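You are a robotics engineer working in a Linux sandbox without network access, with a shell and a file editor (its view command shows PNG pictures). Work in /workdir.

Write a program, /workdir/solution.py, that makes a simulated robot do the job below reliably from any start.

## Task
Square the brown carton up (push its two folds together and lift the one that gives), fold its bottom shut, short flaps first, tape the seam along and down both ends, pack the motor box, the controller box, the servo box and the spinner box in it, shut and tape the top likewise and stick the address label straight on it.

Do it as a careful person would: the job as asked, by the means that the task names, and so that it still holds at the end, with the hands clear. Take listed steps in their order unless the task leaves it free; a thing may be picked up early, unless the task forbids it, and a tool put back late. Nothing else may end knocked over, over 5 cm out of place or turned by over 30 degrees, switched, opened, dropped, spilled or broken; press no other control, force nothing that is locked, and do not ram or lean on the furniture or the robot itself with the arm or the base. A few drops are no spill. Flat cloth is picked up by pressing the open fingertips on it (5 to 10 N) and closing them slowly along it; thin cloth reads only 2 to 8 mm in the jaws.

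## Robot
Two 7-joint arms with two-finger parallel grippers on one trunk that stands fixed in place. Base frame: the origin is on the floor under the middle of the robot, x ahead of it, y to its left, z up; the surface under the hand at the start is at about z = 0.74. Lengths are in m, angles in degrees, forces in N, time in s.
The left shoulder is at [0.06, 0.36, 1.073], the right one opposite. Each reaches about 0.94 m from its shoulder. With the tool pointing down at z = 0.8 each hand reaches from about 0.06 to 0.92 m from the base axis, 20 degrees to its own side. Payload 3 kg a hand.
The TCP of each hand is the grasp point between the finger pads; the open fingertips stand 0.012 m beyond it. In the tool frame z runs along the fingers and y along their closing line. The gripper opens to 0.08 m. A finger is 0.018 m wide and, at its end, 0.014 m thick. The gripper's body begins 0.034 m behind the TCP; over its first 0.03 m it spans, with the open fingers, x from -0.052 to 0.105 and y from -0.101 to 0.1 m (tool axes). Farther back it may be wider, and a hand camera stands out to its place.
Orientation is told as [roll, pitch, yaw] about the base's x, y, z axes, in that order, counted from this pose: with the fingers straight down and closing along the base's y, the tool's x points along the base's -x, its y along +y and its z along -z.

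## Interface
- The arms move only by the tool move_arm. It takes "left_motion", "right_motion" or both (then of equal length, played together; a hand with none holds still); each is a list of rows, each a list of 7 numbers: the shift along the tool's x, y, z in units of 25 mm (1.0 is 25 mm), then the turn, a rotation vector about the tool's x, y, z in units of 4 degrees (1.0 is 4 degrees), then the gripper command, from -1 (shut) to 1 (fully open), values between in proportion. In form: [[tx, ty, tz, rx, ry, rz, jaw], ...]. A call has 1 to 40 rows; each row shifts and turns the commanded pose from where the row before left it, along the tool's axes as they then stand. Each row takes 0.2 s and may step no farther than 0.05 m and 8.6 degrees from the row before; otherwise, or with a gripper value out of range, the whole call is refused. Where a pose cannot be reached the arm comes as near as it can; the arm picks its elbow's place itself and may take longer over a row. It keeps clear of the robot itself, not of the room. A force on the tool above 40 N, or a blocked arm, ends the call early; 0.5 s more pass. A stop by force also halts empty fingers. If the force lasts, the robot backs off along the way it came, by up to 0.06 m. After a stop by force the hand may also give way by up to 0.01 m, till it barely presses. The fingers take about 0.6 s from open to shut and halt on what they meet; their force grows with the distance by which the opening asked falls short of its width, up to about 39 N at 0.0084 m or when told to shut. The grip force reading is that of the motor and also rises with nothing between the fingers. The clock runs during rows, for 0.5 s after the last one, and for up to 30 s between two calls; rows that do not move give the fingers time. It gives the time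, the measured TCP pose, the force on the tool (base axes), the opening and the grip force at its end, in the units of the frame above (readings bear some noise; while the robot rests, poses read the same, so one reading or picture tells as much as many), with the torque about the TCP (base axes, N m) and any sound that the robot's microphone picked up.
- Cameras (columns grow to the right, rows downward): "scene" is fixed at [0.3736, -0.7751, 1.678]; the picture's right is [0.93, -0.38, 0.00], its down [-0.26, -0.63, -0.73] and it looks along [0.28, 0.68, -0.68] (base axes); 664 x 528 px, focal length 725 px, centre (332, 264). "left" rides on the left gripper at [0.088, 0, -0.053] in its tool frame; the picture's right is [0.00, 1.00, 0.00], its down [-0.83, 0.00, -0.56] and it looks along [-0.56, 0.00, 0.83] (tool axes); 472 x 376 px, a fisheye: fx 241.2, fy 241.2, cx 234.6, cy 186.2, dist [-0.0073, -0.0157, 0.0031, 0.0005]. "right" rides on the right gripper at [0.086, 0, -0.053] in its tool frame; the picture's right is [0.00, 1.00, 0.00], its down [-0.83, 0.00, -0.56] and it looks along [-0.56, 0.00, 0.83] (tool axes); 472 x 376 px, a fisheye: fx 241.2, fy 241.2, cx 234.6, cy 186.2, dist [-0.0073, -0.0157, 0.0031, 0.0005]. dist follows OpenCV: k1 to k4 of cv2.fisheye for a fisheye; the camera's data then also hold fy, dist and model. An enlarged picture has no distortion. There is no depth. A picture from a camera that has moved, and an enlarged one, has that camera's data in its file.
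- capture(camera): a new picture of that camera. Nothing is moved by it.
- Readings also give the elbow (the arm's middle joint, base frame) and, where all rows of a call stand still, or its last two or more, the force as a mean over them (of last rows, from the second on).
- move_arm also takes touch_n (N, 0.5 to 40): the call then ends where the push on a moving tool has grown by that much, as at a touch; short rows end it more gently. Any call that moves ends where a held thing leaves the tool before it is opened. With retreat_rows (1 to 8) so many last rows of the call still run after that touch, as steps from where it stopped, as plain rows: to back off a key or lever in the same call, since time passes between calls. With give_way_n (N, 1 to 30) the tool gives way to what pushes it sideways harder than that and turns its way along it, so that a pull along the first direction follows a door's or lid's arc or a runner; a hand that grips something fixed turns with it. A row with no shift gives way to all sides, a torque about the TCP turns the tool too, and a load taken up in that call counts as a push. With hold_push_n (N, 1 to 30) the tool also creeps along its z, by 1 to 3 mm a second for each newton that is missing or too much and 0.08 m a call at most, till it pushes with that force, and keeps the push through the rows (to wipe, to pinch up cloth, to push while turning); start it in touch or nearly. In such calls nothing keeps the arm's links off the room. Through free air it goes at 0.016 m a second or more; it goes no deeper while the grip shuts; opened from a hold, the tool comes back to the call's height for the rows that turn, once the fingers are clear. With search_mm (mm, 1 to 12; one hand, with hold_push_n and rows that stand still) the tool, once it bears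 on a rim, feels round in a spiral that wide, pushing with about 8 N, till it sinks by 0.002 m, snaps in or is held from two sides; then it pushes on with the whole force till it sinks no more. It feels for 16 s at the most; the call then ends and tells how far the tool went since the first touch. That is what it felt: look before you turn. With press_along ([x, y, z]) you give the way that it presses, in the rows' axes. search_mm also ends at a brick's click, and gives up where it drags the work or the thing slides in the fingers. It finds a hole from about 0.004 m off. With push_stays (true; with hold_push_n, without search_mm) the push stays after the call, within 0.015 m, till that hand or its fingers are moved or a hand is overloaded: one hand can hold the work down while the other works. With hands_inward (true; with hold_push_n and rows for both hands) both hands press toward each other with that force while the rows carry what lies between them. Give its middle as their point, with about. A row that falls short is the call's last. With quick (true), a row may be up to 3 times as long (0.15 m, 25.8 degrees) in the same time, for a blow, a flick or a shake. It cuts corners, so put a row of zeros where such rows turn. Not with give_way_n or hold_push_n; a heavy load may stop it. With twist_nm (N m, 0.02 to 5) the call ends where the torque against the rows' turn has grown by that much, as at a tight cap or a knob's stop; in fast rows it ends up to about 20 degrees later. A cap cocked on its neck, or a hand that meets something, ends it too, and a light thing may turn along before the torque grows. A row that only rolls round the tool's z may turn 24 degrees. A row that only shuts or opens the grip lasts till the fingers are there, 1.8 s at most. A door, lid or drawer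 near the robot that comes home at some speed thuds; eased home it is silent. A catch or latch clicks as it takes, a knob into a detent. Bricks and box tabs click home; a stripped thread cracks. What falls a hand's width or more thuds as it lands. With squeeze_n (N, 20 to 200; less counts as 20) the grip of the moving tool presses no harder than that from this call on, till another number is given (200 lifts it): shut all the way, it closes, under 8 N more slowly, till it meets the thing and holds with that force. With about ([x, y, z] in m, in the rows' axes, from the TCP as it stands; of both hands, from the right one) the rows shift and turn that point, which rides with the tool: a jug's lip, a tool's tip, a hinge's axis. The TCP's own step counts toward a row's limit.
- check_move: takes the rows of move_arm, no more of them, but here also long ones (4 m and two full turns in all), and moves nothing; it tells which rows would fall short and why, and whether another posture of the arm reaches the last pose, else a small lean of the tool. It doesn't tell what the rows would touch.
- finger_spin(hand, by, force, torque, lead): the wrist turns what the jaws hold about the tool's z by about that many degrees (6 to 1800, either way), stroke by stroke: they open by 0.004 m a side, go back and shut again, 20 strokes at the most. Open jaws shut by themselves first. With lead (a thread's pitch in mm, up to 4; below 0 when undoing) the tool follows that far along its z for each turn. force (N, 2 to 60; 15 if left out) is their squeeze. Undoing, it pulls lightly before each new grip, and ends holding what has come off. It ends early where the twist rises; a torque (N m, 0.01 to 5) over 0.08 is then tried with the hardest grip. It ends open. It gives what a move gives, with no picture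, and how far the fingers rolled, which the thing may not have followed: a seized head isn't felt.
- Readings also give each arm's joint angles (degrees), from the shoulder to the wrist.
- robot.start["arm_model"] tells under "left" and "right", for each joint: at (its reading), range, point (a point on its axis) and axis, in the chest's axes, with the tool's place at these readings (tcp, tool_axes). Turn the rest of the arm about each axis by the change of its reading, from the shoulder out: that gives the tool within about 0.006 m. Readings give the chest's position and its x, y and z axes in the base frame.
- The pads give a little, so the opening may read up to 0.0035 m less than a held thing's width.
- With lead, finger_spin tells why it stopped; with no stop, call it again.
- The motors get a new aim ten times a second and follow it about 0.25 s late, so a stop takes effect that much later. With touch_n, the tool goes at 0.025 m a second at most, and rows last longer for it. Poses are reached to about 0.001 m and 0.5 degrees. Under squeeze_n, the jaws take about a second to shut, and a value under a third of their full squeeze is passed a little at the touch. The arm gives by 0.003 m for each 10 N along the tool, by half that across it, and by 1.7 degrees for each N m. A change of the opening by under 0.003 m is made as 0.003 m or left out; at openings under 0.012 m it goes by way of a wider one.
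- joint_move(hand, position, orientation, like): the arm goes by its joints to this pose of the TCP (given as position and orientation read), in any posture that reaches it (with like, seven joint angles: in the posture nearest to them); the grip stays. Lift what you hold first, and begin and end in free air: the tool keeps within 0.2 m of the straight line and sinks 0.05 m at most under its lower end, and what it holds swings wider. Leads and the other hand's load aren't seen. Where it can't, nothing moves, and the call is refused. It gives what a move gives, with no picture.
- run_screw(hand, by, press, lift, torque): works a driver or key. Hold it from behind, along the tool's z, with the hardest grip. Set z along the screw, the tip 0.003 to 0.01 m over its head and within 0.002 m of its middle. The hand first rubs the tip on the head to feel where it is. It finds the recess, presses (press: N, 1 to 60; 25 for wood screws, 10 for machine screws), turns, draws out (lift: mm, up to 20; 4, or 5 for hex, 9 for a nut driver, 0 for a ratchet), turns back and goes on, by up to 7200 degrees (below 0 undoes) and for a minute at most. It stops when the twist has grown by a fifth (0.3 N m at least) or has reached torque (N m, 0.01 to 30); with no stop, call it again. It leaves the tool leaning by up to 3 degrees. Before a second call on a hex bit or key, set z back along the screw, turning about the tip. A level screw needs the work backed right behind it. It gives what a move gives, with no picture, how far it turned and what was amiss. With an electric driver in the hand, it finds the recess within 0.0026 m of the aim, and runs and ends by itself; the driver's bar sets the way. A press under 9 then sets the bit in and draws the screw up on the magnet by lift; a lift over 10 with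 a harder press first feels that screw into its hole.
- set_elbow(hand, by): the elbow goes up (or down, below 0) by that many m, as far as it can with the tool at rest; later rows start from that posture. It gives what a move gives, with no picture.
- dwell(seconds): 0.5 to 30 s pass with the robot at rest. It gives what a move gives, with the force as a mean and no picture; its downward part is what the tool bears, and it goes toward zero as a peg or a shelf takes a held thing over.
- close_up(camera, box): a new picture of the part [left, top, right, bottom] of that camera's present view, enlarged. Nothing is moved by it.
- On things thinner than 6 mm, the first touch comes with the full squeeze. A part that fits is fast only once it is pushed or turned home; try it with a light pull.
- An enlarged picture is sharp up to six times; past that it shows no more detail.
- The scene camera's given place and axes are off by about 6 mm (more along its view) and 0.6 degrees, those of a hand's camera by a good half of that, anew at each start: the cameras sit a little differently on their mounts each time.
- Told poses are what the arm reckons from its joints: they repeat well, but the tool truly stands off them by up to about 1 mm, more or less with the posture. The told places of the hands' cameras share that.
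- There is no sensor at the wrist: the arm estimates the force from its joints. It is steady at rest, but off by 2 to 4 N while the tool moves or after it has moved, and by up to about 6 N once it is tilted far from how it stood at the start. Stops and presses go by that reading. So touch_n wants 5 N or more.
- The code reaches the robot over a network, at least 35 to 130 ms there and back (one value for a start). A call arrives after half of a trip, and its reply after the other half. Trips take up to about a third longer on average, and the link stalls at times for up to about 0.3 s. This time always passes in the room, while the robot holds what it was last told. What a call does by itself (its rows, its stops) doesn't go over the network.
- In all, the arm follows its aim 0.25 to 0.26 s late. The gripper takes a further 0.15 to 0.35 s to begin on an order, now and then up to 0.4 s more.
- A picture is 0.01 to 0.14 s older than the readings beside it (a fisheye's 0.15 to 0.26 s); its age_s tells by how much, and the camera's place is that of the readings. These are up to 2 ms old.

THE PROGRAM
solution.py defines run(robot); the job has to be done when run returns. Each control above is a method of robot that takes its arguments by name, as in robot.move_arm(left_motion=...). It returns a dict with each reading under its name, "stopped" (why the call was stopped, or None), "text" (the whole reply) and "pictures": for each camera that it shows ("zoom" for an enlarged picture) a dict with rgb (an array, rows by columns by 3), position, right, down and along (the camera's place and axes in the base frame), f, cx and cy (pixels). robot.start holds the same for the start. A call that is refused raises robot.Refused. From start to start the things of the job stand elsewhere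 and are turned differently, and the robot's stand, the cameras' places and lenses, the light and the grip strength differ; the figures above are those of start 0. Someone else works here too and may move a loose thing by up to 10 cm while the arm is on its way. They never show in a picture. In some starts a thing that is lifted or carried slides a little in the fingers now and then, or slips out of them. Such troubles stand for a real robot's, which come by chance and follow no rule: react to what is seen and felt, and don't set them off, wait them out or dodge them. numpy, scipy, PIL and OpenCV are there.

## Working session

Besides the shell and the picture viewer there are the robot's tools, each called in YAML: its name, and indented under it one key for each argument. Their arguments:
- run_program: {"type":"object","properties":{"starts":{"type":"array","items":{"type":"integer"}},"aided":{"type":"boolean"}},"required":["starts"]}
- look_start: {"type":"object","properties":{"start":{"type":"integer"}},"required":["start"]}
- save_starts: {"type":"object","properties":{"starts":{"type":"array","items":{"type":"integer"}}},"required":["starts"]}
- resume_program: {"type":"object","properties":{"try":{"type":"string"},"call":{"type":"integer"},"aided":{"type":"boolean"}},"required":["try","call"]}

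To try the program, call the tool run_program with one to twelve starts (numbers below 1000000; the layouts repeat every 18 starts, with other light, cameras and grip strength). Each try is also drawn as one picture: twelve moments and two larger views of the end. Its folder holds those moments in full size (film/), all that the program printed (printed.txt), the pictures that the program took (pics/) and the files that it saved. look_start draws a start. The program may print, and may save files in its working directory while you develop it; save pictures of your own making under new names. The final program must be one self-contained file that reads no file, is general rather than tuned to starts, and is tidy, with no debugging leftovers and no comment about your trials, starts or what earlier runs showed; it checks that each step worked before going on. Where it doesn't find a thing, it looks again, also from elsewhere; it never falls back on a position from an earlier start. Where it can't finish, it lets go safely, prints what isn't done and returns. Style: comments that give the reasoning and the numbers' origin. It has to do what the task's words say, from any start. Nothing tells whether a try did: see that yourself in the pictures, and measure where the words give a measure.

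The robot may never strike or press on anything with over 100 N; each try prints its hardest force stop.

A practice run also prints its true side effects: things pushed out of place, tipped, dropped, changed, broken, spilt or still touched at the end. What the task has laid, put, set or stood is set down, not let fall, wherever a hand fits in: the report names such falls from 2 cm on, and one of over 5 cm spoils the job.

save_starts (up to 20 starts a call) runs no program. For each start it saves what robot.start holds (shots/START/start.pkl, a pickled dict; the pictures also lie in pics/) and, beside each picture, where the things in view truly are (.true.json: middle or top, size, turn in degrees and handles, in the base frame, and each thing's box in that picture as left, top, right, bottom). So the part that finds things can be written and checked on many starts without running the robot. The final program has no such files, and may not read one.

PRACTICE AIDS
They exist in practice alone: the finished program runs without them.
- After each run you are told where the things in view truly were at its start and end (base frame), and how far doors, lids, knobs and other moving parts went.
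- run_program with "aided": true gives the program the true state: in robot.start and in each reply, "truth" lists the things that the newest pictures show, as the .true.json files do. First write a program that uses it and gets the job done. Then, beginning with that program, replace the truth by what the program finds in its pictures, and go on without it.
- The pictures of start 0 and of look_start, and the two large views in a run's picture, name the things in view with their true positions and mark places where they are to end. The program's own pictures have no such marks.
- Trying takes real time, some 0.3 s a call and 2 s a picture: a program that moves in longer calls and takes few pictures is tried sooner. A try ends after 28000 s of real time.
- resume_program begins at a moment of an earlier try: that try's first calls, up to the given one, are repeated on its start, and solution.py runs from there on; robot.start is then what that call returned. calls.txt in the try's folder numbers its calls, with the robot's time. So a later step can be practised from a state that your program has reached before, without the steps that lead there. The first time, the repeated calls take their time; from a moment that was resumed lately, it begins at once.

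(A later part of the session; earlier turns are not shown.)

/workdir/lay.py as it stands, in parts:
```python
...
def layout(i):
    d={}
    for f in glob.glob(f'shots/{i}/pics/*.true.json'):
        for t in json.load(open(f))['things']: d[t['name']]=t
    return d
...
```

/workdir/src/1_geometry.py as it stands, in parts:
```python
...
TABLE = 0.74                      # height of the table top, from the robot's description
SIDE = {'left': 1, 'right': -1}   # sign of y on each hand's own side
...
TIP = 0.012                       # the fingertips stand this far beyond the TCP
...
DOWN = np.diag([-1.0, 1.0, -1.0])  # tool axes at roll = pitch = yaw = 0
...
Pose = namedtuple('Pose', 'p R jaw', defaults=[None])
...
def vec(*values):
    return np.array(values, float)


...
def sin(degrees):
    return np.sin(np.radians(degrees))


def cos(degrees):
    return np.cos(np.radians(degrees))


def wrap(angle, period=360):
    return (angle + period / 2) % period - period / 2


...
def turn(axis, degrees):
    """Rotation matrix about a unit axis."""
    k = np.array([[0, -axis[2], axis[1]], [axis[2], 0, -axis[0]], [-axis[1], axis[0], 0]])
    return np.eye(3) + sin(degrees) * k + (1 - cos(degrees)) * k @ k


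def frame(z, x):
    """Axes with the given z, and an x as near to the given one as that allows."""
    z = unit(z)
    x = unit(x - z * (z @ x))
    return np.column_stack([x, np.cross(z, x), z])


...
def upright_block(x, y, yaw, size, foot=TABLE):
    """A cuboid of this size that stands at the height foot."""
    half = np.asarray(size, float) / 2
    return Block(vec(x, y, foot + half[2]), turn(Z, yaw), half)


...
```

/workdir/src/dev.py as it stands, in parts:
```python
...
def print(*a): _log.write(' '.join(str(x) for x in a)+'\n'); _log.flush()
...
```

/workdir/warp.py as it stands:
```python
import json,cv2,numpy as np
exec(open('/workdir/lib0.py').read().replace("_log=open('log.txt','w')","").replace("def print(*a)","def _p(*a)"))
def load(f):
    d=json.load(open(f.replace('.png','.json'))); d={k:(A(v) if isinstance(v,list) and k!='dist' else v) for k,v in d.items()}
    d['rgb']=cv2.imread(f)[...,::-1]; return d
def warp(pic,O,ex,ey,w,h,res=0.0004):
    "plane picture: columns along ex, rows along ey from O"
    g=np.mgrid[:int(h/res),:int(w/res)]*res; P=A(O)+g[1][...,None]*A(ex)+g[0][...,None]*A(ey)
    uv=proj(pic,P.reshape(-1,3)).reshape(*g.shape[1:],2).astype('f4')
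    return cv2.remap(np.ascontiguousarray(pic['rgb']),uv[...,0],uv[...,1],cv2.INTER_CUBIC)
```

```bash
cd /workdir; cp /tmp/a.py ./t_col.py; python3 t_col.py; echo $PYTHONPATH
```

```text
white 36 [134.  161.  169.5 181.  225. ] [125. 154. 165. 176. 227.] [109. 144. 155. 169. 218.]
brown carton 18 [30.83 31.87 32.19 32.6  34.21] [0.35 0.38 0.39 0.39 0.41] [0.63 0.65 0.7  0.74 0.8 ]
motor box 21 [140.74 146.73 149.14 151.29 164.97] [0.1  0.24 0.27 0.29 0.3 ] [0.46 0.56 0.63 0.66 1.07]
controller box 21 [46.4  49.27 49.54 49.71 52.27] [0.52 0.81 0.84 0.86 0.88] [0.75 0.84 0.86 0.88 1.04]
servo box 21 [216.41 216.69 217.42 218.04 219.1 ] [0.27 0.33 0.35 0.36 0.39] [0.57 0.62 0.69 0.72 0.81]
spinner box 14 [2.18 2.71 3.57 4.36 6.19] [0.46 0.57 0.59 0.64 0.68] [0.65 0.68 0.7  0.73 0.76]
grey 36 [0. 0. 0. 0. 0.] [0.01 0.01 0.02 0.4  0.42] [0. 0. 0. 0. 0.]
handle 4 [0.51 0.54 0.71 0.86 0.86] [0.69 0.72 0.75 0.77 0.79] [0.63 0.64 0.65 0.67 0.68]
core 7 [0.4  1.37 1.7  1.88 1.88] [0.74 0.9  0.98 1.   1.02] [0.54 0.55 0.56 0.59 0.63]
roll 7 [17.84 22.88 26.57 30.03 31.18] [0.65 0.73 0.78 0.78 0.79] [0.51 0.58 0.59 0.64 0.64]
address label 1 [222.44 222.44 222.44 222.44 222.44] [0.01 0.01 0.01 0.01 0.01] [1.1 1.1 1.1 1.1 1.1]
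feeder 2 [216.87 218.12 219.99 221.85 223.1 ] [0.02 0.02 0.03 0.03 0.03] [0.93 0.93 0.94 0.95 0.95]
03_right.png [172. 173. 169.] [0.9942 1.     0.9769]
61_right.png [152. 153. 148.] [0.9935 1.     0.9673]
00_right.png [147. 148. 144.] [0.9932 1.     0.973 ]
67_right.png [169. 171. 165.] [0.9883 1.     0.9649]
51_right.png [157. 159. 154.] [0.9874 1.     0.9686]
45_right.png [141. 143. 138.] [0.986 1.    0.965]
000_left.png [175. 175. 172.] [1.     1.     0.9829]
029_left.png [179. 179. 175.] [1.     1.     0.9777]
023_left.png [169. 171. 168.] [0.9883 1.     0.9825]
035_left.png [183. 184. 180.] [0.9946 1.     0.9783]
009_left.png [182. 184. 180.] [0.9891 1.     0.9783]
016_left.png [166. 167. 164.] [0.994 1.    0.982]
```

```bash
cd /workdir; cat > src/3_sight.py <<'E'
# ======================================================================================
# Sight: things are found by their colour and measured by fitting their outline
# ======================================================================================

# Hue range and least saturation of each colour, with the grey table balanced to white.
# The ranges lie round the things' hues: card 32, tape 26, boxes 49, 149, 217 and 3.
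COLOURS = {'card': (15, 41, 0.19), 'yellow': (42, 70, 0.35), 'green': (100, 185, 0.06),
           'blue': (195, 240, 0.2), 'red': (-25, 13, 0.28)}
# Where a hand camera sits and how it is turned (tool frame), from the robot's description.
CAMERA_AT = vec(0.087, 0, -0.053)
CAMERA_AXES = frame(vec(-0.56, 0, 0.83), Y)
RIM = 48   # points round each face of a shape


def sample(image, uv):
    """An image's values at points (..., 2) between its pixels."""
    points = np.asarray(uv, np.float32)
    grid = points.reshape(-1, points.shape[-2], 2)
    values = cv2.remap(np.asarray(image, np.float32), grid, None, cv2.INTER_LINEAR,
                       borderMode=cv2.BORDER_REPLICATE)
    return values.reshape(points.shape[:-1])


def signed_distance(mask):
    """Pixels from a mask's outline, negative inside."""
    inside = cv2.distanceTransform(mask.astype(np.uint8), cv2.DIST_L2, 0)
    outside = cv2.distanceTransform((~mask).astype(np.uint8), cv2.DIST_L2, 0)
    return np.where(mask, 0.5 - inside, outside - 0.5).clip(-200, 200)


def outlines(mask):
    return cv2.findContours(mask.astype(np.uint8), cv2.RETR_EXTERNAL, cv2.CHAIN_APPROX_NONE)[0]


class Picture:
    """A hand camera's picture, with the camera's corrected place and the picture's colours."""

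    def __init__(self, data, tool, mount, white):
        self.data, self.tool = data, tool
        # mount is the camera's error on the hand: a shift and a turn, in the tool frame.
        swing = Rotation.from_rotvec(tool.R @ mount[3:], degrees=True).as_matrix()
        self.position = data['position'] + tool.R @ mount[:3]
        self.axes = swing @ np.column_stack([data['right'], data['down'], data['along']])
        self.f, self.centre = data['f'], vec(data['cx'], data['cy'])
        self.lens = None
        if data.get('model') == 'fisheye':
            angles = np.linspace(0, 1.5, 300)
            self.lens = angles, angles * np.polyval([*data['dist'][::-1], 1], angles ** 2)

        rgb = cv2.GaussianBlur(np.asarray(data['rgb'], np.float32), (0, 0), 0.8) / white
        self.shape = rgb.shape[:2]
        self.value = rgb.mean(-1)
        # The 0.08 keeps the grain of dark pixels from counting as colour.
        warm = (rgb[..., 0] - rgb[..., 1:].mean(-1)) / (self.value + 0.08)
        green = cos(30) * (rgb[..., 1] - rgb[..., 2]) / (self.value + 0.08)
        self.hue = (np.degrees(np.arctan2(green, warm)) + 60) % 360 - 60
        self.saturation = np.hypot(warm, green)

        # Rays that cross the fingers' plane outside the jaws, or the gripper's body, show
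        # the hand itself; those over 58 degrees off the axis show the lens's black rim.
        rays = self.rays(np.dstack(np.mgrid[:self.shape[0], :self.shape[1]][::-1]))
        local, eye = rays @ tool.R, (self.position - tool.p) @ tool.R
        _, y, z = np.moveaxis(eye + local * (eye[0] / np.maximum(-local[..., :1], 1e-6)), -1, 0)
        self.seen = ~(((z < TIP + 0.005) & (np.abs(y) > tool.jaw / 2 - 0.006)) | (z < -0.028))
        self.seen &= local @ CAMERA_AXES[:, 2] > cos(58)
        self.seen[[0, -1]] = self.seen[:, [0, -1]] = False

    def project(self, points):
        local = (points - self.position) @ self.axes
        if self.lens is None:
            return self.centre + self.f * local[..., :2] / np.maximum(local[..., 2:], 0.01)
        off = np.linalg.norm(local[..., :2], axis=-1, keepdims=True) + 1e-9
        radius = np.interp(np.arctan2(off, local[..., 2:]), *self.lens)
        return self.centre + self.f * radius * local[..., :2] / off

    def rays(self, uv):
        flat = (uv - self.centre) / self.f
        off = np.linalg.norm(flat, axis=-1, keepdims=True) + 1e-9
        angle = np.arctan(off) if self.lens is None else np.interp(off, *self.lens[::-1])
        return np.concatenate([flat / off * np.sin(angle), np.cos(angle)], -1) @ self.axes.T

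    def on_level(self, uv, z):
        """Where the rays through these pixels come down to height z."""
        rays = self.rays(uv)
        return self.position + rays * (z - self.position[2]) / np.minimum(rays[..., 2:], -0.01)

    def coloured(self, colour):
        low, high, least = COLOURS[colour]
        return (self.hue > low) & (self.hue < high) & (self.saturation > least) & self.seen

    def mask(self, colour, distance):
        """The patches of a colour, for a thing that far off, with print and stripes filled in."""
        size = int(0.008 * self.f / distance) | 1
        mask = cv2.morphologyEx(self.coloured(colour).astype(np.uint8), cv2.MORPH_OPEN,
                                np.ones((2, 2)), anchor=(0, 0))
        mask = np.roll(mask, (0, 0), (0, 1))
        mask = cv2.morphologyEx(mask, cv2.MORPH_CLOSE,
                                cv2.getStructuringElement(cv2.MORPH_ELLIPSE, (size, size)))
        return cv2.drawContours(mask, outlines(mask), -1, 1, -1) > 0

    def draw(self, faces):
        """The mask that a shape (faces, points, 3) would leave."""
        mask = np.zeros(self.shape, np.uint8)
        for face in (self.project(faces).clip(-2000, 2000) * 16).round().astype(np.int32):
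            cv2.fillPoly(mask, [face], 1, shift=4)
        return mask > 0

    def match(self, faces, mask):
        """How well a shape and the patches that it touches cover each other, from 0 to 1."""
        drawn = self.draw(faces)
        count, patches = cv2.connectedComponents(mask.astype(np.uint8))
        touched = np.bincount(patches[drawn], minlength=count) > 0
        touched[0] = False
        # What cannot be seen counts half against it.
        either = ((touched[patches] | drawn) & self.seen).sum() + (drawn & ~self.seen).sum() / 2
        return (drawn & mask & self.seen).sum() / max(either, 1)


def fit(guess, spread, views, slack=0.016):
    """Adjust parameters till each shape's outline lies on that of its mask.

    views holds (picture, mask, function from parameters to faces); spread says how far each
    parameter may be off. Points farther than slack from the mask's outline count less, and
    slack shrinks to 1 mm, so that hidden or merged parts end up with no say."""
    guess, spread = np.array(guess, float), np.array(spread, float)
    fields = []
    for _, mask, _ in views:
        field = cv2.GaussianBlur(signed_distance(mask), (0, 0), 0.7)
        fields.append((field, *np.gradient(cv2.GaussianBlur(field, (0, 0), 1.5))[::-1]))
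    x = guess.copy()
    for scale in np.maximum(slack * 0.7 ** np.arange(14), 0.001):
        rows, misses = [np.eye(len(x))], [(x - guess) / spread]
        for (picture, _, shape), (field, across, down) in zip(views, fields):
            faces = shape(x)
            uv = picture.project(faces)
            outer = sample(signed_distance(picture.draw(faces)), uv) > -1.3
            use = outer & (sample(cv2.erode(picture.seen.astype(np.uint8), np.ones((5, 5))), uv) > 0.99)
            metres = np.linalg.norm(faces[use] - picture.position, axis=1) / picture.f
            miss = sample(field, uv)[use] * metres
            slope = np.stack([sample(across, uv)[use], sample(down, uv)[use]], -1)
            moved = [(picture.project(shape(x + d)[use]) - uv[use]) * 1e3
                     for d in np.diag(spread) * 1e-3]
            weight = 1 / (1 + (miss / scale) ** 2) / (2 * scale)
            rows.append((np.array(moved) * slope).sum(-1).T * (metres * weight)[:, None])
            misses.append(miss * weight)
        x -= spread * np.linalg.lstsq(np.vstack(rows), np.concatenate(misses), rcond=None)[0]
    return x


# ---- shapes, as arrays (faces, points round each face, 3) ----

def quads(corners):
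    """Faces from their corners (faces, 4, 3). Points keep off the corners, which blur."""
    corners = np.asarray(corners, float)
    t = np.linspace(0.02, 0.98, RIM // 4)[:, None]
    sides = corners[:, :, None] * (1 - t) + np.roll(corners, -1, 1)[:, :, None] * t
    return sides.reshape(-1, RIM, 3)


UNIT_CUBE = quads([np.roll([[a, b, end] for a, b in ((-1, -1), (1, -1), (1, 1), (-1, 1))], axis, 1)
                   for axis in range(3) for end in (-1, 1)])


def cuboid(block):
    return block.centre + (UNIT_CUBE * block.half) @ block.R.T


def disc(centre, radius):
    angles = np.linspace(0, 360, RIM, endpoint=False)
    return (centre + radius * np.column_stack([cos(angles), sin(angles), 0 * angles]))[None]


def placed(faces, place):
    """Faces, given about the origin at yaw 0, moved to place = (x, y, yaw)."""
    return faces @ turn(Z, place[2]).T + vec(place[0], place[1], 0)


def search(pictures, colour, shapes, near=None):
    """The best match of any of the shapes among the patches of a colour in the pictures.

    Each shape is given about its middle; near = (point, radius) limits where it may be.
    Returns (match, index of the shape, place), with match 0 where there is nothing."""
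    best = (0.0, None, None)
    for picture in pictures:
        mask = picture.mask(colour, picture.position[2] - TABLE)
        tries = []
        for outline in outlines(mask):
            moments = cv2.moments(outline)
            if moments['m00'] < 60:
                continue
            for index, shape in enumerate(shapes):
                middle = picture.on_level(vec(moments['m10'], moments['m01']) / moments['m00'],
                                          shape[..., 2].mean())
                if near is None or np.linalg.norm((middle - near[0])[:2]) < near[1]:
                    tries.append(max((picture.match(placed(shape, place), mask), index, place)
                                     for place in [(*middle[:2], yaw) for yaw in range(0, 360, 15)]))
        for _, index, place in sorted(tries, reverse=True)[:3]:
            def shape_at(x, shape=shapes[index]):
                return placed(shape, x)
            place = fit(place, (0.05, 0.05, 30), [(picture, mask, shape_at)])
            best = max(best, (picture.match(shape_at(place), mask), index, place),
                       key=lambda found: found[0])
    return best


E
python3 - <<'E'
import re
s=open('/workdir/src/3_sight.py').read()
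a=s.index("        mask = cv2.morphologyEx(self.coloured"); b=s.index("        mask = cv2.morphologyEx(mask, cv2.MORPH_CLOSE")
s=s[:a]+"        mask = cv2.medianBlur(self.coloured(colour).astype(np.uint8), 3)\n"+s[b:]
open('/workdir/src/3_sight.py','w').write(s)
E
cat > off.py <<'E'
# offline helpers: exec the src parts, load pictures
import glob,pickle,json,os,time
for f in sorted(glob.glob('/workdir/src/[0-9]*.py')): exec(compile(open(f).read(),f,'exec'))
np.set_printoptions(precision=4,suppress=True,linewidth=200)
from lay import layout
def white_of(rgb):
    g=np.asarray(rgb,float)[40:240,90:380].reshape(-1,3); g=g[g.mean(1)>np.median(g.mean(1))]; return np.median(g,0)
def start_pics(i):
    s=pickle.load(open(f'/workdir/shots/{i}/start.pkl','rb')); out={}
    for h in SIDE:
        R=Rotation.from_euler('xyz',s[h+'_orientation'],degrees=True).as_matrix()@DOWN
        out[h]=Picture(s['pictures'][h],Pose(vec(*s[h+'_position']),R,0.08),np.zeros(6),white_of(s['pictures'][h]['rgb']))
    return out
def shots(run):
    out=[]
    with open(glob.glob(f'/workdir/runs/{run}*')[0]+'/shots.pkl','rb') as f:
        while True:
            try: s=pickle.load(f)
            except EOFError: return out
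            s['data']['rgb']=cv2.imdecode(s['data']['rgb'],1); out.append(s)
def overlay(p,*faces,mask=None,k=2):
    im=cv2.resize(np.ascontiguousarray(p.data['rgb'][...,::-1]),None,fx=k,fy=k,interpolation=cv2.INTER_CUBIC)
    if mask is not None: cv2.drawContours(im,[(o*k+k//2) for o in outlines(mask)],-1,(255,0,255),1)
    cv2.drawContours(im,[o*k for o in outlines(p.seen)],-1,(255,255,0),1)
    for F in faces:
        for f in p.project(F): cv2.polylines(im,[(((f+0.5)*k-0.5).clip(-3000,3000)*16).astype(np.int32)],True,(0,255,0),1,cv2.LINE_AA,4)
    return im
def sheet(ims,cols,scale=1,out='/workdir/v/a.png'):
    H=max(i.shape[0] for i in ims); W=max(i.shape[1] for i in ims)
    ims=[cv2.copyMakeBorder(i,0,H-i.shape[0],0,W-i.shape[1],0) for i in ims]; ims+=[ims[0]*0]*(-len(ims)%cols)
    im=np.vstack([np.hstack(ims[k:k+cols]) for k in range(0,len(ims),cols)])
    cv2.imwrite(out,cv2.resize(im,None,fx=scale,fy=scale,interpolation=cv2.INTER_AREA))
E
cat > t1.py <<'E'
from off import *
BOX={'motor box':('green',(0.052,0.085,0.038)),'controller box':('yellow',(0.045,0.095,0.024)),'servo box':('blue',(0.048,0.062,0.030)),'spinner box':('red',(0.044,0.044,0.040))}
ims=[]
for i in range(18):
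    P=start_pics(i); T=layout(i); t0=time.time(); line=f'{i}'; F=[]
    for n,(c,size) in BOX.items():
        sh=cuboid(upright_block(0,0,0,size)); m,_,x=search([P['left']],c,[sh]); t=T[n]
        if x is None: line+=' none'; continue
        F.append(placed(sh,x)); line+=f" | {m:.2f} {(x[0]-t['centre'][0])*1000:.0f},{(x[1]-t['centre'][1])*1000:.0f},{wrap(x[2]-t['yaw'],90 if c=='red' else 180):.0f}"
    sh=cuboid(upright_block(0,0,0,(0.372,0.246,0.01))); m,_,x=search(list(P.values()),'card',[sh]); line+=f' || {m:.2f} {x}'
    if 'brown carton' in T: t=T['brown carton']; M=vec(*t['centre'])+0.075*turn(Z,t['yaw'])@X; line+=f" {(x[:2]-M[:2])*1000} {wrap(x[2]-t['yaw'],180):.1f}"
    print(line,f'{time.time()-t0:.1f}s')
    if i in(0,5,9,10): ims.append(overlay(P['left'],*F,mask=np.any([P['left'].mask(c,0.35) for c in COLOURS],0)))
sheet(ims,2,0.8)
E
python3 t1.py
```

```text
0 | 0.95 -9,-1,1 | 0.92 -9,-4,0 | 0.88 -8,-6,-2 | 0.90 -8,-6,2 || 0.96 [  0.6095   0.0066 301.202 ] [-12.9035  -8.7187] 0.2 0.8s
1 | 0.93 -2,-3,-1 | 0.92 2,-0,0 | 0.89 2,-6,2 | 0.94 2,-2,-1 || 0.63 [  0.4663   0.0157 217.5985] [ 72.382  -35.4641] 75.6 0.7s
2 | 0.91 2,-1,1 | 0.92 4,2,1 | 0.81 5,-2,13 | 0.89 2,0,-0 || 0.98 [  0.5325   0.0276 205.1112] 0.8s
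3 | 0.93 -5,-1,-1 | 0.91 -2,-0,1 | 0.74 -5,-0,1 | 0.89 -7,-1,-6 || 0.96 [  0.5922  -0.0363 241.3053] 0.9s
4 | 0.96 5,1,-1 | 0.93 4,1,0 | 0.75 12,-2,-6 | 0.90 5,3,-1 || 0.98 [  0.576   -0.0314 244.6958] 0.8s
5 | 0.96 4,5,2 | 0.96 2,8,-0 | 0.87 6,9,3 | 0.88 7,11,-8 || 0.97 [  0.5945  -0.0866 265.9897] [ 1.6898 -1.7537] -0.0 0.8s
6 | 0.95 -0,5,-2 | 0.91 1,6,-4 | 0.78 -1,5,-20 | 0.81 0,4,1 || 0.96 [  0.645   -0.0874 208.6951] 0.8s
7 | 0.93 -3,-3,-0 | 0.87 -0,-5,-0 | 0.68 8,-9,-12 | 0.87 -4,-3,-4 || 0.90 [  0.5447  -0.0156 190.8693] 0.8s
8 | 0.94 -0,-3,0 | 0.87 0,-4,-3 | 0.88 -2,-3,-0 | 0.87 -0,-3,-3 || 0.96 [  0.6618  -0.063  275.3132] [ 1.296  -8.2542] 0.3 0.8s
9 | 0.94 -2,-7,-0 | 0.90 -2,-9,-2 | 0.80 -1,-7,6 | 0.88 -3,-9,-6 || 0.93 [  0.6214  -0.0653 268.5012] [ -4.9571 -14.326 ] 0.5 0.7s
10 | 0.90 -0,1,-2 | 0.88 2,-2,2 | 0.56 2,-4,15 | 0.92 1,-1,-3 || 0.96 [  0.5578  -0.0169 184.0974] 0.8s
11 | 0.97 -2,-3,-1 | 0.96 -1,0,0 | 0.90 -1,1,-1 | 0.92 3,-2,0 || 0.95 [  0.5025   0.0239 188.0191] 1.0s
12 | 0.93 1,1,1 | 0.95 1,-0,-1 | 0.80 4,-4,1 | 0.89 1,0,2 || 0.95 [  0.5255  -0.0954 249.0805] [-2.647 -0.369] 0.1 0.8s
13 | 0.90 -1,1,-1 | 0.94 -0,4,1 | 0.79 -4,-1,-1 | 0.91 -2,1,1 || 0.97 [  0.6924  -0.1092 262.3822] [-4.1258 -5.9416] 0.4 0.8s
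14 | 0.95 -4,-2,0 | 0.89 -3,-4,1 | 0.79 -1,-4,-11 | 0.90 -4,-4,2 || 0.94 [  0.6824  -0.014  273.6905] [  5.1643 -16.1658] -0.3 0.8s
15 | 0.96 -2,-2,-1 | 0.90 1,-0,-2 | 0.83 1,-1,3 | 0.86 -0,-2,-2 || 0.97 [  0.5442  -0.0951 262.7797] [-3.6366 -6.6581] -0.2 0.9s
16 | 0.97 1,-3,0 | 0.95 0,-2,1 | 0.85 4,-2,0 | 0.89 -0,-2,3 || 0.98 [  0.7134  -0.0952 280.5986] [2.6794 6.8834] 1.6 0.7s
17 | 0.94 6,-1,-0 | 0.86 9,1,-1 | 0.89 5,3,-2 | 0.90 6,2,-6 || 0.97 [  0.6143  -0.0244 288.5484] [-1.8836 -1.0485] 0.5 0.9s
```

View /workdir/v/a.png

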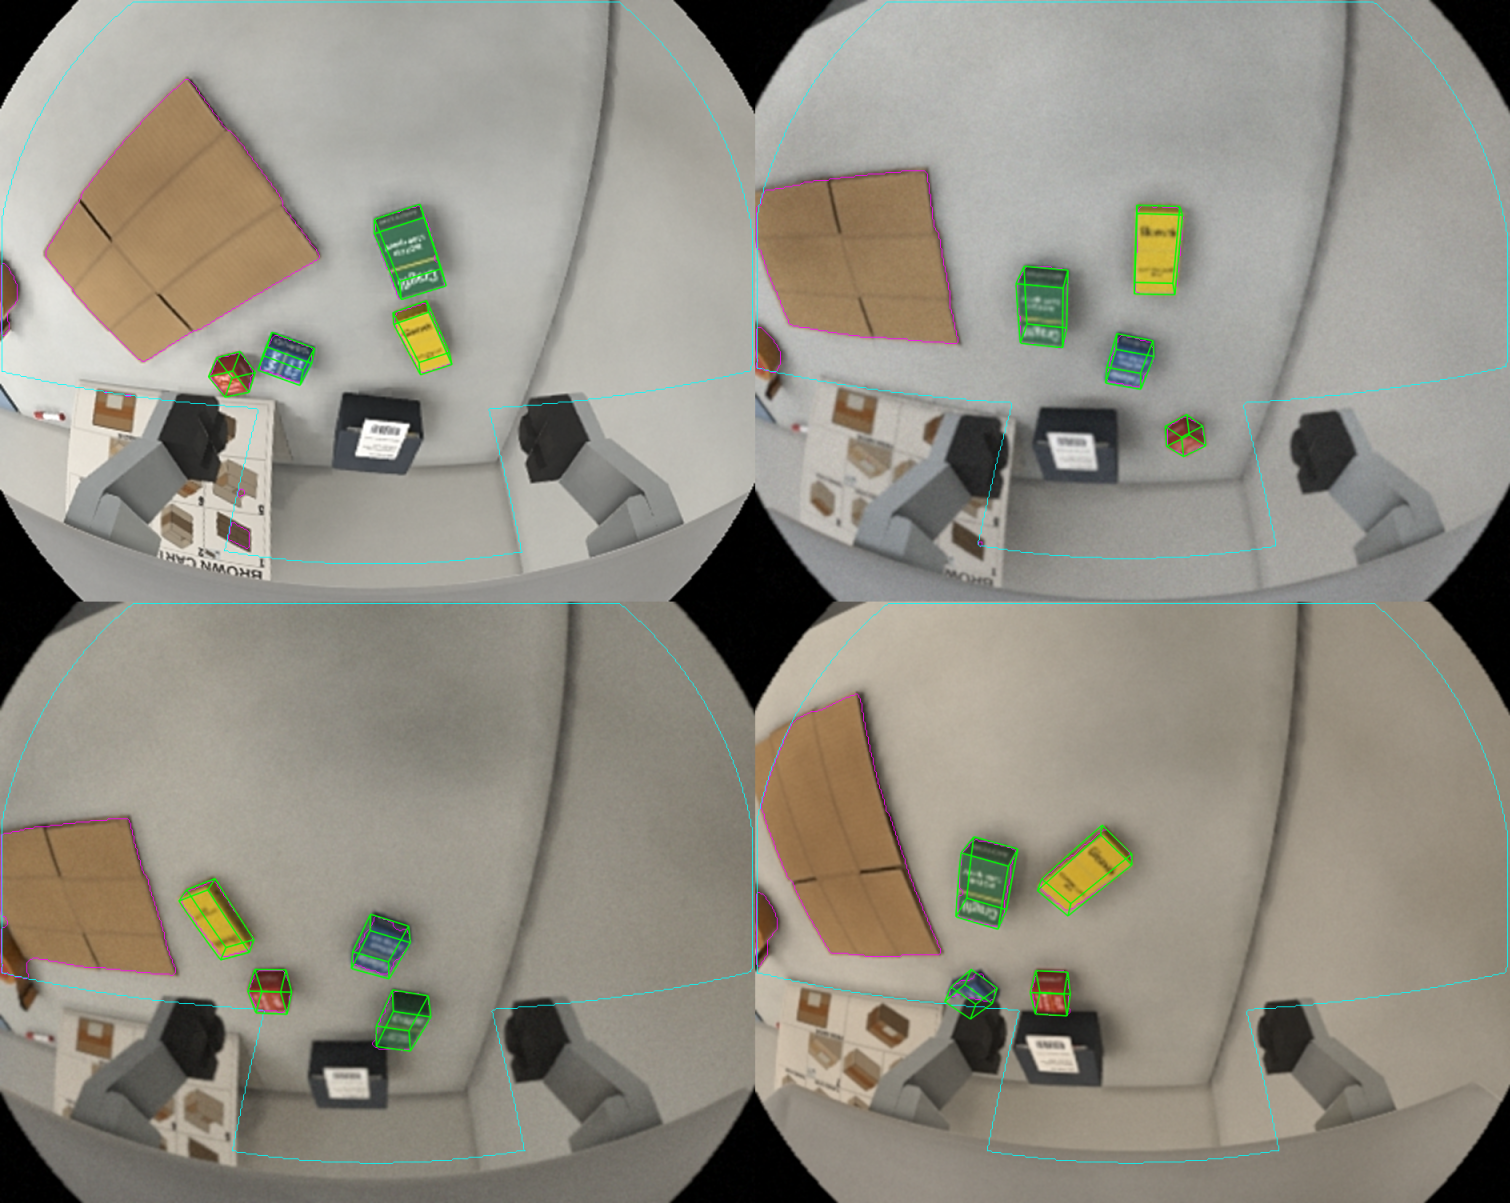

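```bash
cd /workdir; sed -i "s/'blue': (195, 240, 0.2)/'blue': (195, 240, 0.16)/; s/(z < TIP + 0.005) \& (np.abs(y) > tool.jaw \/ 2 - 0.006)/(z < TIP + 0.008) \& (np.abs(y) > tool.jaw \/ 2 - 0.006)/" src/3_sight.py; cat > t2.py <<'E'
from off import *
BOX={'motor box':('green',(0.052,0.085,0.038)),'controller box':('yellow',(0.045,0.095,0.024)),'servo box':('blue',(0.048,0.062,0.030)),'spinner box':('red',(0.044,0.044,0.040))}
S=shots('051'); T=layout(5)
def unmount(P,pic,m):
    R=pic.tool.R; sw=Rotation.from_rotvec(R@m[3:],degrees=True).as_matrix()
    return pic.position+(P-pic.position-R@m[:3])@sw
for h in SIDE:
    ss=[s for s in S if s['hand']==h and 'model' in s['data']]; w=white_of(ss[0]['data']['rgb'])
    pics=[Picture(s['data'],Pose(*s['pose']),np.zeros(6),w) for s in ss]
    for sel,fixed in(([0,1,2,3,4],1),([0,1,2,3,4],0),([1,2,3],0),([3,4],0),([1,3,4],0),([1,2],0),([0,3],0)):
        t0=time.time(); ps=[pics[k] for k in sel]; x0=[]; views=[]
        for k,(n,(c,size)) in enumerate(BOX.items()):
            sh=cuboid(upright_block(0,0,0,size))
            x=(*T[n]['centre'][:2],T[n]['yaw']) if fixed else search(ps,c,[sh],(vec(*T[n]['centre']),0.1))[2]; x0+=list(x)
            for p in ps:
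                m=p.mask(c,0.35)
                if p.match(placed(sh,x),m)>0.4: views.append((p,m,lambda v,k=k,p=p,sh=sh:unmount(placed(sh,v[6+3*k:9+3*k]),p,v[:6])))
        x=fit([0]*6+x0,[.003]*3+[.3]*3+([.0003,.0003,.3] if fixed else [.02,.02,10])*4,views)
        e=[(x[6+3*k:8+3*k]-T[n]['centre'][:2])*1000 for k,n in enumerate(BOX)]
        print(h,sel,fixed,len(views),(x[:3]*1000).round(1),x[3:6].round(2),np.round(e,1).ravel(),f'{time.time()-t0:.1f}s')
E
python3 t2.py
```

```text
left [0, 1, 2, 3, 4] 1 19 [-4.1 -5.1  5.2] [0.1  0.29 0.36] [0.5 0.8 0.2 0.6 0.6 0.4 0.1 0.2] 1.6s
left [0, 1, 2, 3, 4] 0 19 [ 0.2 -4.9  1.2] [0.38 0.01 0.01] [ 2.7  0.9 -1.6  2.5  3.3  2.8  5.8  4.6] 2.8s
left [1, 2, 3] 0 11 [ 0.3 -4.9  1.2] [ 0.32 -0.02  0.14] [ 2.6  0.7 -1.5  2.8  3.3  2.7  6.   4.1] 1.8s
left [3, 4] 0 8 [ 0.4 -4.8  2.6] [ 0.31 -0.14  0.12] [ 2.8  1.7 -1.   2.4  2.7  2.8  5.8  4.2] 1.2s
left [1, 3, 4] 0 11 [ 0.5 -4.5  1.9] [ 0.34 -0.1   0.14] [ 2.8  1.3 -1.3  2.7  3.1  2.7  6.2  4.4] 1.8s
left [1, 2] 0 7 [-0.1 -4.9  1. ] [0.28 0.08 0.18] [-0.3  0.9 -1.6  2.8  3.5  2.6  5.6  4.3] 1.2s
left [0, 3] 0 8 [-0.8 -5.8  2.6] [0.06 0.03 0.01] [2.7 1.5 0.  3.2 3.6 2.9 8.6 5.6] 1.2s
right [0, 1, 2, 3, 4] 1 18 [ 0.1  3.5 -0.6] [ 0.17  0.03 -0.04] [ 0.3  0.   0.1  0.2  0.3 -0.1  0.2 -0.1] 1.4s
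right [0, 1, 2, 3, 4] 0 18 [ 0.5  3.1 -1.5] [0.02 0.05 0.09] [ 1.1  0.1  0.4  1.5  0.9 -0.5  1.4 -0.4] 2.7s
right [1, 2, 3] 0 12 [ 0.9  3.  -2. ] [0.01 0.05 0.09] [ 0.5 -0.2  0.1  1.4  1.  -0.2  1.5 -0.4] 1.7s
right [3, 4] 0 8 [ 1.5  2.7 -3.1] [-0.06  0.04  0.14] [ 1.5 -0.1  0.3  2.3  1.7 -0.6  3.3  0.9] 1.2s
right [1, 3, 4] 0 12 [ 0.5  2.6 -2.9] [-0.07  0.12  0.12] [ 1.3 -0.2  0.3  1.6  1.4 -0.5  2.4 -0.2] 1.7s
right [1, 2] 0 8 [ 0.4  2.5 -1.6] [-0.06  0.07  0.04] [-0.8 -0.2  0.2  1.   0.7 -0.3  1.  -0.8] 1.2s
right [0, 3] 0 6 [ 1.6 -0.5 -0.1] [-0.24  0.28 -0.05] [-0.9  3.2 -1.2  6.8  0.8  4.7  4.5  8.3] 0.8s
```

```bash
cd /workdir; cat > t3.py <<'E'
from off import *
from scipy.optimize import least_squares
S=shots('051'); T=layout(5)
sift=cv2.SIFT_create(contrastThreshold=0.01)
for h in SIDE:
    ss=[s for s in S if s['hand']==h and 'model' in s['data']]; w=white_of(ss[0]['data']['rgb'])
    pics=[Picture(s['data'],Pose(*s['pose']),np.zeros(6),w) for s in ss]
    BOX={'motor box':('green',(0.052,0.085,0.038)),'controller box':('yellow',(0.045,0.095,0.024)),'servo box':('blue',(0.048,0.062,0.030)),'spinner box':('red',(0.044,0.044,0.040))}
    obs=[]
    for j,p in enumerate(pics):
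        for k,(n,(c,size)) in enumerate(BOX.items()):
            sh=cuboid(upright_block(0,0,0,size)); m,_,x=search([p],c,[sh],(vec(*T[n]['centre']),0.1))
            if m>0.75:
                z=TABLE+size[2]/2; obs.append((j,vec(*T[n]['centre'][:2],z),p.project(vec(*x[:2],z)),k))
    def res(v,free):
        out=[]
        for j,P,uv,k in obs:
            p=pics[j]; R=p.tool.R; sw=Rotation.from_rotvec(R@v[3:6],degrees=True).as_matrix()
            Q=p.position+(P-p.position-R@v[:3]/1000)@sw
            out+=list((p.project(Q)-p.centre)*(1+free*v[6]/100)+p.centre-uv)
        return np.r_[out,v[:3]/30,v[3:6]/3,v[6]/100]
    for free in(0,1):
        r=least_squares(res,np.zeros(7),args=(free,)); print(h,free,r.x.round(2),np.sqrt(np.mean(r.fun[:-7]**2)))
        print('   ',[(o[0],o[3],*e) for o,e in zip(obs,r.fun[:-7].reshape(-1,2).round(1).tolist())])
E
python3 t3.py
```

```text
left 0 [-5.48 -5.3   7.15  0.21  0.3   0.17  0.  ] 0.9150269600932709
    [(0, 0, -1.5, 0.5), (0, 1, -0.5, -0.2), (0, 2, -0.4, -0.4), (0, 3, -0.0, -0.7), (1, 0, -2.1, 0.1), (1, 1, -0.3, -0.8), (1, 2, -0.2, -0.7), (2, 0, 2.1, -0.5), (2, 1, 0.4, 0.7), (2, 2, 1.2, 1.0), (2, 3, 0.4, -0.6), (3, 0, -2.3, 0.5), (3, 1, 0.5, 0.7), (3, 2, -0.5, 0.6), (3, 3, 0.0, 0.6), (4, 0, 2.0, -1.4), (4, 1, 0.7, 0.1), (4, 2, 0.5, -0.2), (4, 3, 0.2, 0.5)]
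left 1 [-3.73 -5.33  4.91  0.2   0.26  0.16  0.73] 0.9090964979248114
    [(0, 0, -1.5, 0.4), (0, 1, -0.4, -0.2), (0, 2, -0.4, -0.4), (0, 3, 0.1, -0.4), (1, 0, -2.0, 0.2), (1, 1, -0.4, -0.6), (1, 2, -0.3, -0.9), (2, 0, 2.0, -0.5), (2, 1, 0.6, 0.6), (2, 2, 1.3, 1.2), (2, 3, 0.2, -0.8), (3, 0, -2.3, 0.4), (3, 1, 0.5, 0.8), (3, 2, -0.5, 0.6), (3, 3, 0.2, 0.5), (4, 0, 2.0, -1.4), (4, 1, 0.7, 0.1), (4, 2, 0.5, -0.2), (4, 3, -0.1, 0.6)]
right 0 [-0.47  3.47  0.8   0.22 -0.01 -0.09  0.  ] 0.3134636871106266
    [(0, 1, -0.5, 0.2), (1, 0, -0.2, 0.1), (1, 1, -0.2, -0.4), (1, 2, 0.1, 0.2), (1, 3, 0.1, 0.1), (2, 0, 0.1, -0.4), (2, 1, 0.0, 0.2), (2, 2, -0.1, 0.1), (2, 3, -0.1, -0.4), (3, 0, -0.7, 0.1), (3, 1, -0.3, 0.3), (3, 2, -0.0, -0.3), (3, 3, -0.2, 0.3), (4, 0, 0.8, 0.1), (4, 1, 0.4, -0.2), (4, 2, 0.4, 0.3), (4, 3, 0.4, -0.2)]
right 1 [ 2.12  2.87 -2.91  0.15 -0.02 -0.14  0.83] 0.2846924628602136
    [(0, 1, -0.1, 0.3), (1, 0, 0.1, 0.1), (1, 1, -0.3, -0.2), (1, 2, 0.0, 0.1), (1, 3, 0.0, 0.1), (2, 0, 0.1, -0.4), (2, 1, 0.2, 0.1), (2, 2, -0.0, 0.2), (2, 3, -0.1, -0.5), (3, 0, -0.7, 0.0), (3, 1, -0.4, 0.3), (3, 2, -0.1, -0.3), (3, 3, -0.2, 0.3), (4, 0, 0.8, 0.1), (4, 1, 0.3, -0.2), (4, 2, 0.3, 0.3), (4, 3, 0.1, -0.2)]
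```

```bash
cd /workdir; cat > t4.py <<'E'
from off import *
S=shots('051'); T=layout(5)
BOX={'motor box':('green',(0.052,0.085,0.038)),'controller box':('yellow',(0.045,0.095,0.024)),'servo box':('blue',(0.048,0.062,0.030)),'spinner box':('red',(0.044,0.044,0.040))}
ss=[s for s in S if s['hand']=='left']; w=white_of(ss[0]['data']['rgb']); ims=[]
for s in ss[:4]:
    p=Picture(s['data'],Pose(*s['pose']),np.zeros(6),w); F=[]; line=''
    for k,(n,(c,size)) in enumerate(BOX.items()):
        sh=cuboid(upright_block(0,0,0,size)); m,_,x=search([p],c,[sh],(vec(*T[n]['centre']),0.1))
        if m: F.append(placed(sh,x)); line+=f" | {m:.2f} {((x[:2]-T[n]['centre'][:2])*1000).round(1)} {wrap(x[2]-T[n]['yaw'],90):.1f}"
    print(p.f,line)
    im=overlay(p,*F,mask=np.any([p.mask(c,0.35) for c in COLOURS],0),k=4); u,v=(p.project(vec(0.67,0.29,0.76))*4).astype(int)
    ims.append(im[max(0,v-350):v+350,max(0,u-350):u+350])
sheet(ims,2,0.9)
E
python3 t4.py
```

```text
241.2  | 0.92 [1.4 8.6] 0.6 | 0.95 [0.9 9.9] -0.8 | 0.93 [5.3 9.3] -0.5 | 0.86 [11.4 11.7] -6.9
261.3  | 0.90 [1.7 8.6] 1.2 | 0.95 [ 1.7 10.8] 0.6 | 0.92 [ 6.  10.2] -0.7 | 0.86 [ 8.4 11.9] -0.0
241.2  | 0.92 [0.5 7.5] 1.0 | 0.96 [-0.8 10. ] 0.0 | 0.94 [4.9 9.1] 0.1 | 0.14 [ 2.7 17.7] -18.0
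241.2  | 0.93 [-1.6 -5.9] 0.9 | 0.91 [-2.5 -3.8] -0.5 | 0.93 [ 2.8 -3.7] 0.2 | 0.91 [ 4.  -2.8] -0.9
```

View /workdir/v/a.png

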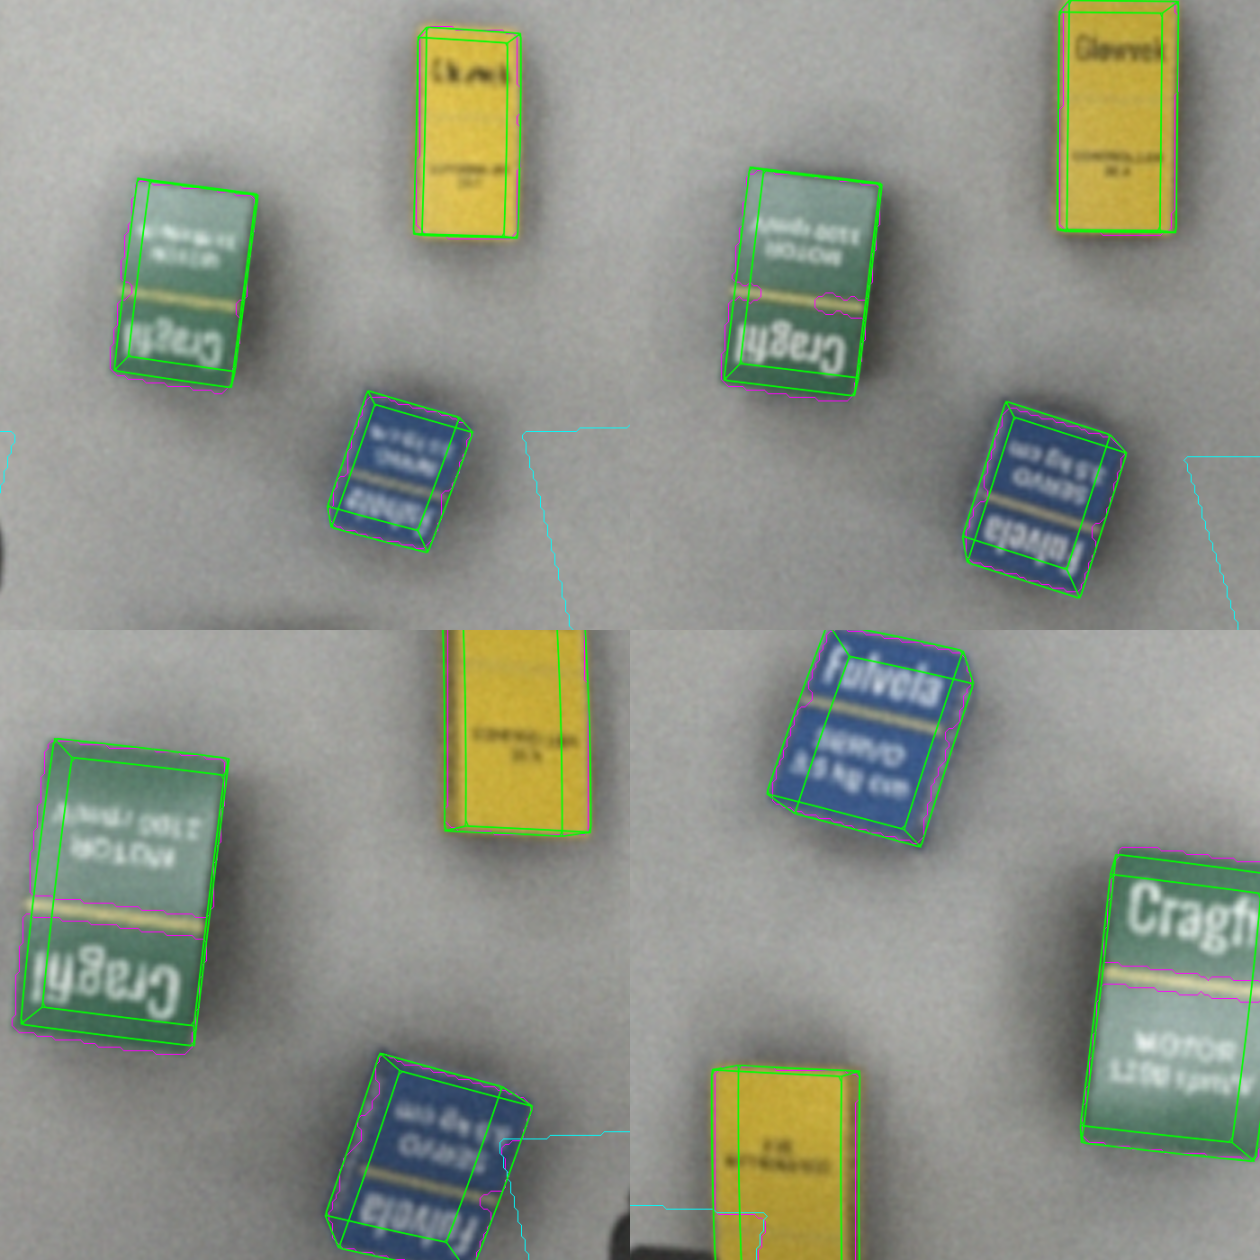

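```bash
cd /workdir; python3 - <<'E'
s=open('src/3_sight.py').read()
s=s.replace("""        return (self.hue > low) & (self.hue < high) & (self.saturation > least) & self.seen
""","""        saturation = self.saturation * ((self.hue > low) & (self.hue < high) & self.seen)
        # Edges are blurred: they lie where the colour has fallen to about 0.4 of that beside them.
        beside = cv2.dilate(saturation.astype(np.float32), np.ones((9, 9)))
        return (saturation > 0.4 * beside) & (beside > least)
""")
s=s.replace("""COLOURS = {'card': (15, 41, 0.19), 'yellow': (42, 70, 0.35), 'green': (100, 185, 0.06),
           'blue': (195, 240, 0.16), 'red': (-25, 13, 0.28)}""","""COLOURS = {'card': (15, 41, 0.22), 'yellow': (41, 70, 0.4), 'green': (100, 185, 0.08),
           'blue': (195, 240, 0.22), 'red': (-25, 13, 0.3)}""")
s=s.replace("size = int(0.008 * self.f / distance) | 1","size = int(0.011 * self.f / distance) | 1")
old=s[s.index("            weight = 1 / (1 + (miss"):s.index("        x -= spread")]
new="""            row = (np.array(moved) * slope).sum(-1).T * metres[:, None]
            # A mask may be a little too fat or thin all round; that must not shift the fit.
            if scale < 0.004 and len(miss):
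                miss -= np.clip(np.median(miss), -0.001, 0.001)
            weight = 1 / (1 + (miss / scale) ** 2) / (2 * scale)
            rows.append(row * weight[:, None])
            misses.append(miss * weight)
"""
s=s.replace(old,new).replace("np.maximum(slack * 0.7 ** np.arange(14), 0.001)","np.maximum(slack * 0.75 ** np.arange(14), 0.002)").replace("shrinks to 1 mm","shrinks to 2 mm")
open('src/3_sight.py','w').write(s)
E
python3 t4.py; cat >> t3.py <<'E'
    ref=least_squares(lambda v:res(np.r_[v,0],0),np.zeros(6)).x
    for sel in([0,1,2,3,4],[0,2,3],[1,3,4],[0,3,4],[1,2,3]):
        def res2(v):
            out=[]
            for j,P,uv,k in obs:
                if j not in sel: continue
                p=pics[j]; R=p.tool.R; sw=Rotation.from_rotvec(R@v[3:6],degrees=True).as_matrix()
                Q=p.position+(P+vec(*v[6+2*k:8+2*k],0)/1000-p.position-R@v[:3]/1000)@sw
                out+=list((p.project(Q)-uv)/0.4)
            return np.r_[out,v[:3]/5,v[3:6]/0.35]
        r=least_squares(res2,np.zeros(14)); print('  ',sel,r.x[:6].round(2),r.x[6:].round(1),np.sqrt(np.mean(r.fun**2)).round(2))
E
sed -i "/print('   ',\[(o\[0\]/d" t3.py; python3 t3.py
```

```text
241.2  | 0.96 [1.5 6.9] 0.1 | 0.97 [ 1.1 10.2] -0.4 | 0.87 [5.7 9.6] 0.1 | 0.85 [9.2 9.6] -8.9
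261.3  | 0.96 [2.  7.3] 0.4 | 0.97 [ 2.2 10.5] -0.1 | 0.87 [ 6.4 10.7] -0.1 | 0.84 [10.  10.6] -7.8
241.2  | 0.96 [1.7 6.1] 0.1 | 0.99 [-1.1  9.5] 0.1 | 0.91 [4.9 8.8] 1.0 | 0.14 [ 1.  18.5] -14.3
241.2  | 0.97 [-0.1 -7.2] 0.3 | 0.93 [-2.6 -4.3] -0.3 | 0.86 [ 3.  -3.2] 0.3 | 0.86 [ 4.1 -3.1] -1.2
left 0 [-5.32 -5.11  7.31  0.19  0.24  0.18  0.  ] 0.8002690973204337
left 1 [-4.65 -5.13  6.46  0.19  0.23  0.18  0.28] 0.79951466242248
   [0, 1, 2, 3, 4] [-2.96 -4.82  5.52  0.22  0.06  0.2 ] [1.4 0.9 0.1 1.  2.1 1.6 2.1 1. ] 1.06
   [0, 2, 3] [-2.46 -5.07  5.25  0.33  0.01  0.05] [ 1.2  0.6 -0.3  1.   2.4  2.4  1.9  2. ] 0.92
   [1, 3, 4] [-3.51 -4.05  5.91  0.35  0.06  0.18] [2.1 1.5 0.3 1.  1.8 1.3 3.1 2.8] 0.8
   [0, 3, 4] [-0.25 -4.42  4.86  0.39 -0.25  0.02] [ 2.2  1.4 -0.3  1.8  2.8  2.6  4.8  3.8] 0.92
   [1, 2, 3] [-0.54 -4.39  3.5   0.33 -0.14  0.28] [ 1.2  0.1 -0.9  1.7  3.   2.1  3.4  2.4] 0.74
right 0 [ 0.11  3.69  0.6   0.17 -0.07  0.03  0.  ] 0.2882593848201877
right 1 [ 1.42  3.39 -1.26  0.13 -0.08  0.    0.42] 0.28068778113368015
   [0, 1, 2, 3, 4] [-0.13  3.44  0.82  0.02 -0.06  0.17] [ 0.1 -0.1  0.7  0.3  0.5 -1.2 -0.1 -1.3] 0.46
   [0, 2, 3] [ 0.69  3.15  0.37  0.08 -0.11  0.16] [ 0.   0.3  0.3  1.   0.6 -0.7  0.1 -0.2] 0.31
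   [1, 3, 4] [ 0.08  3.78 -1.22  0.08  0.02  0.13] [ 0.7 -0.1  0.5  0.8  1.3 -0.5  1.7  0.3] 0.36
   [0, 3, 4] [-0.17  3.4   0.92  0.03 -0.08  0.15] [ 1.   0.3  0.8  0.8  1.1 -0.9  1.2  0.4] 0.23
   [1, 2, 3] [ 0.74  3.98  0.12  0.16 -0.11  0.14] [-0.  -0.2  0.3  0.2  0.5 -0.9  0.3 -0.5] 0.4
```

```bash
cd /workdir; cat > t5.py <<'E'
from off import *
from warp import load,warp
ims=[]
for i in (14,10):
    t=[v for n,v in layout(i).items() if 'leaf' in n][0]; print(t)
    p=load(f'shots/{i}/pics/000_scene.png'); R=turn(Z,t['yaw']+90); up=R@vec(sin(30),0,cos(30))
    O=vec(*t['centre'][:2],0.74)+R@vec(-0.0965,0.23,0)+0.32*up
    ims.append(warp(p,O,-R@Y,-up,0.46,0.34,0.001)[...,::-1])
S=[s for s in shots('051') if s['hand']=='right']; w=white_of(S[0]['data']['rgb']); m=vec(0.0001,0.0036,0.0006,0.17,-0.07,0.03)
def plane(p,O,ex,ey,w,h,res):
    g=np.mgrid[:int(h/res),:int(w/res)]*res; uv=p.project(O+g[1][...,None]*ex+g[0][...,None]*ey).astype('f4')
    return cv2.remap(np.ascontiguousarray(p.data['rgb'][...,::-1]),uv,None,cv2.INTER_CUBIC)
p=Picture(S[0]['data'],Pose(*S[0]['pose']),m,w)
t=layout(5)['red tape gun'] if 'red tape gun' in layout(5) else None
for i,h in((15,'right'),(0,'right')):
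    t=layout(i)['red tape gun']; p=start_pics(i)[h]; R=turn(Z,t['yaw'])
    ims.append(plane(p,vec(*t['centre'][:2],0.785)+R@vec(-0.2,0.15,0),R@X,-R@Y,0.4,0.3,0.001))
S=[s for s in shots('051') if s['hand']=='left']; w=white_of(S[0]['data']['rgb']); m=vec(-0.005,-0.005,0.007,0.19,0.24,0.18)
for k in(1,4):
    p=Picture(S[k]['data'],Pose(*S[k]['pose']),m,w); ims.append(plane(p,vec(0.865+0.15,0.241+0.1,0.815),-Y,-X,0.2,0.25,0.0007))
sheet(ims,3,1)
E
python3 t5.py
```

```text
{'name': 'leaflet', 'centre': [0.907, 0.061, 0.873], 'size': [0.42, 0.193, 0.265], 'yaw': -89.0, 'tilt': 0, 'foot_top_z': [0.74, 1.005], 'box': [21, 241, 188, 351]}
{'name': 'leaflet', 'centre': [0.943, -0.129, 0.873], 'size': [0.42, 0.193, 0.265], 'yaw': -90.0, 'tilt': 0, 'foot_top_z': [0.74, 1.005], 'box': [-3, 230, 135, 348]}
```

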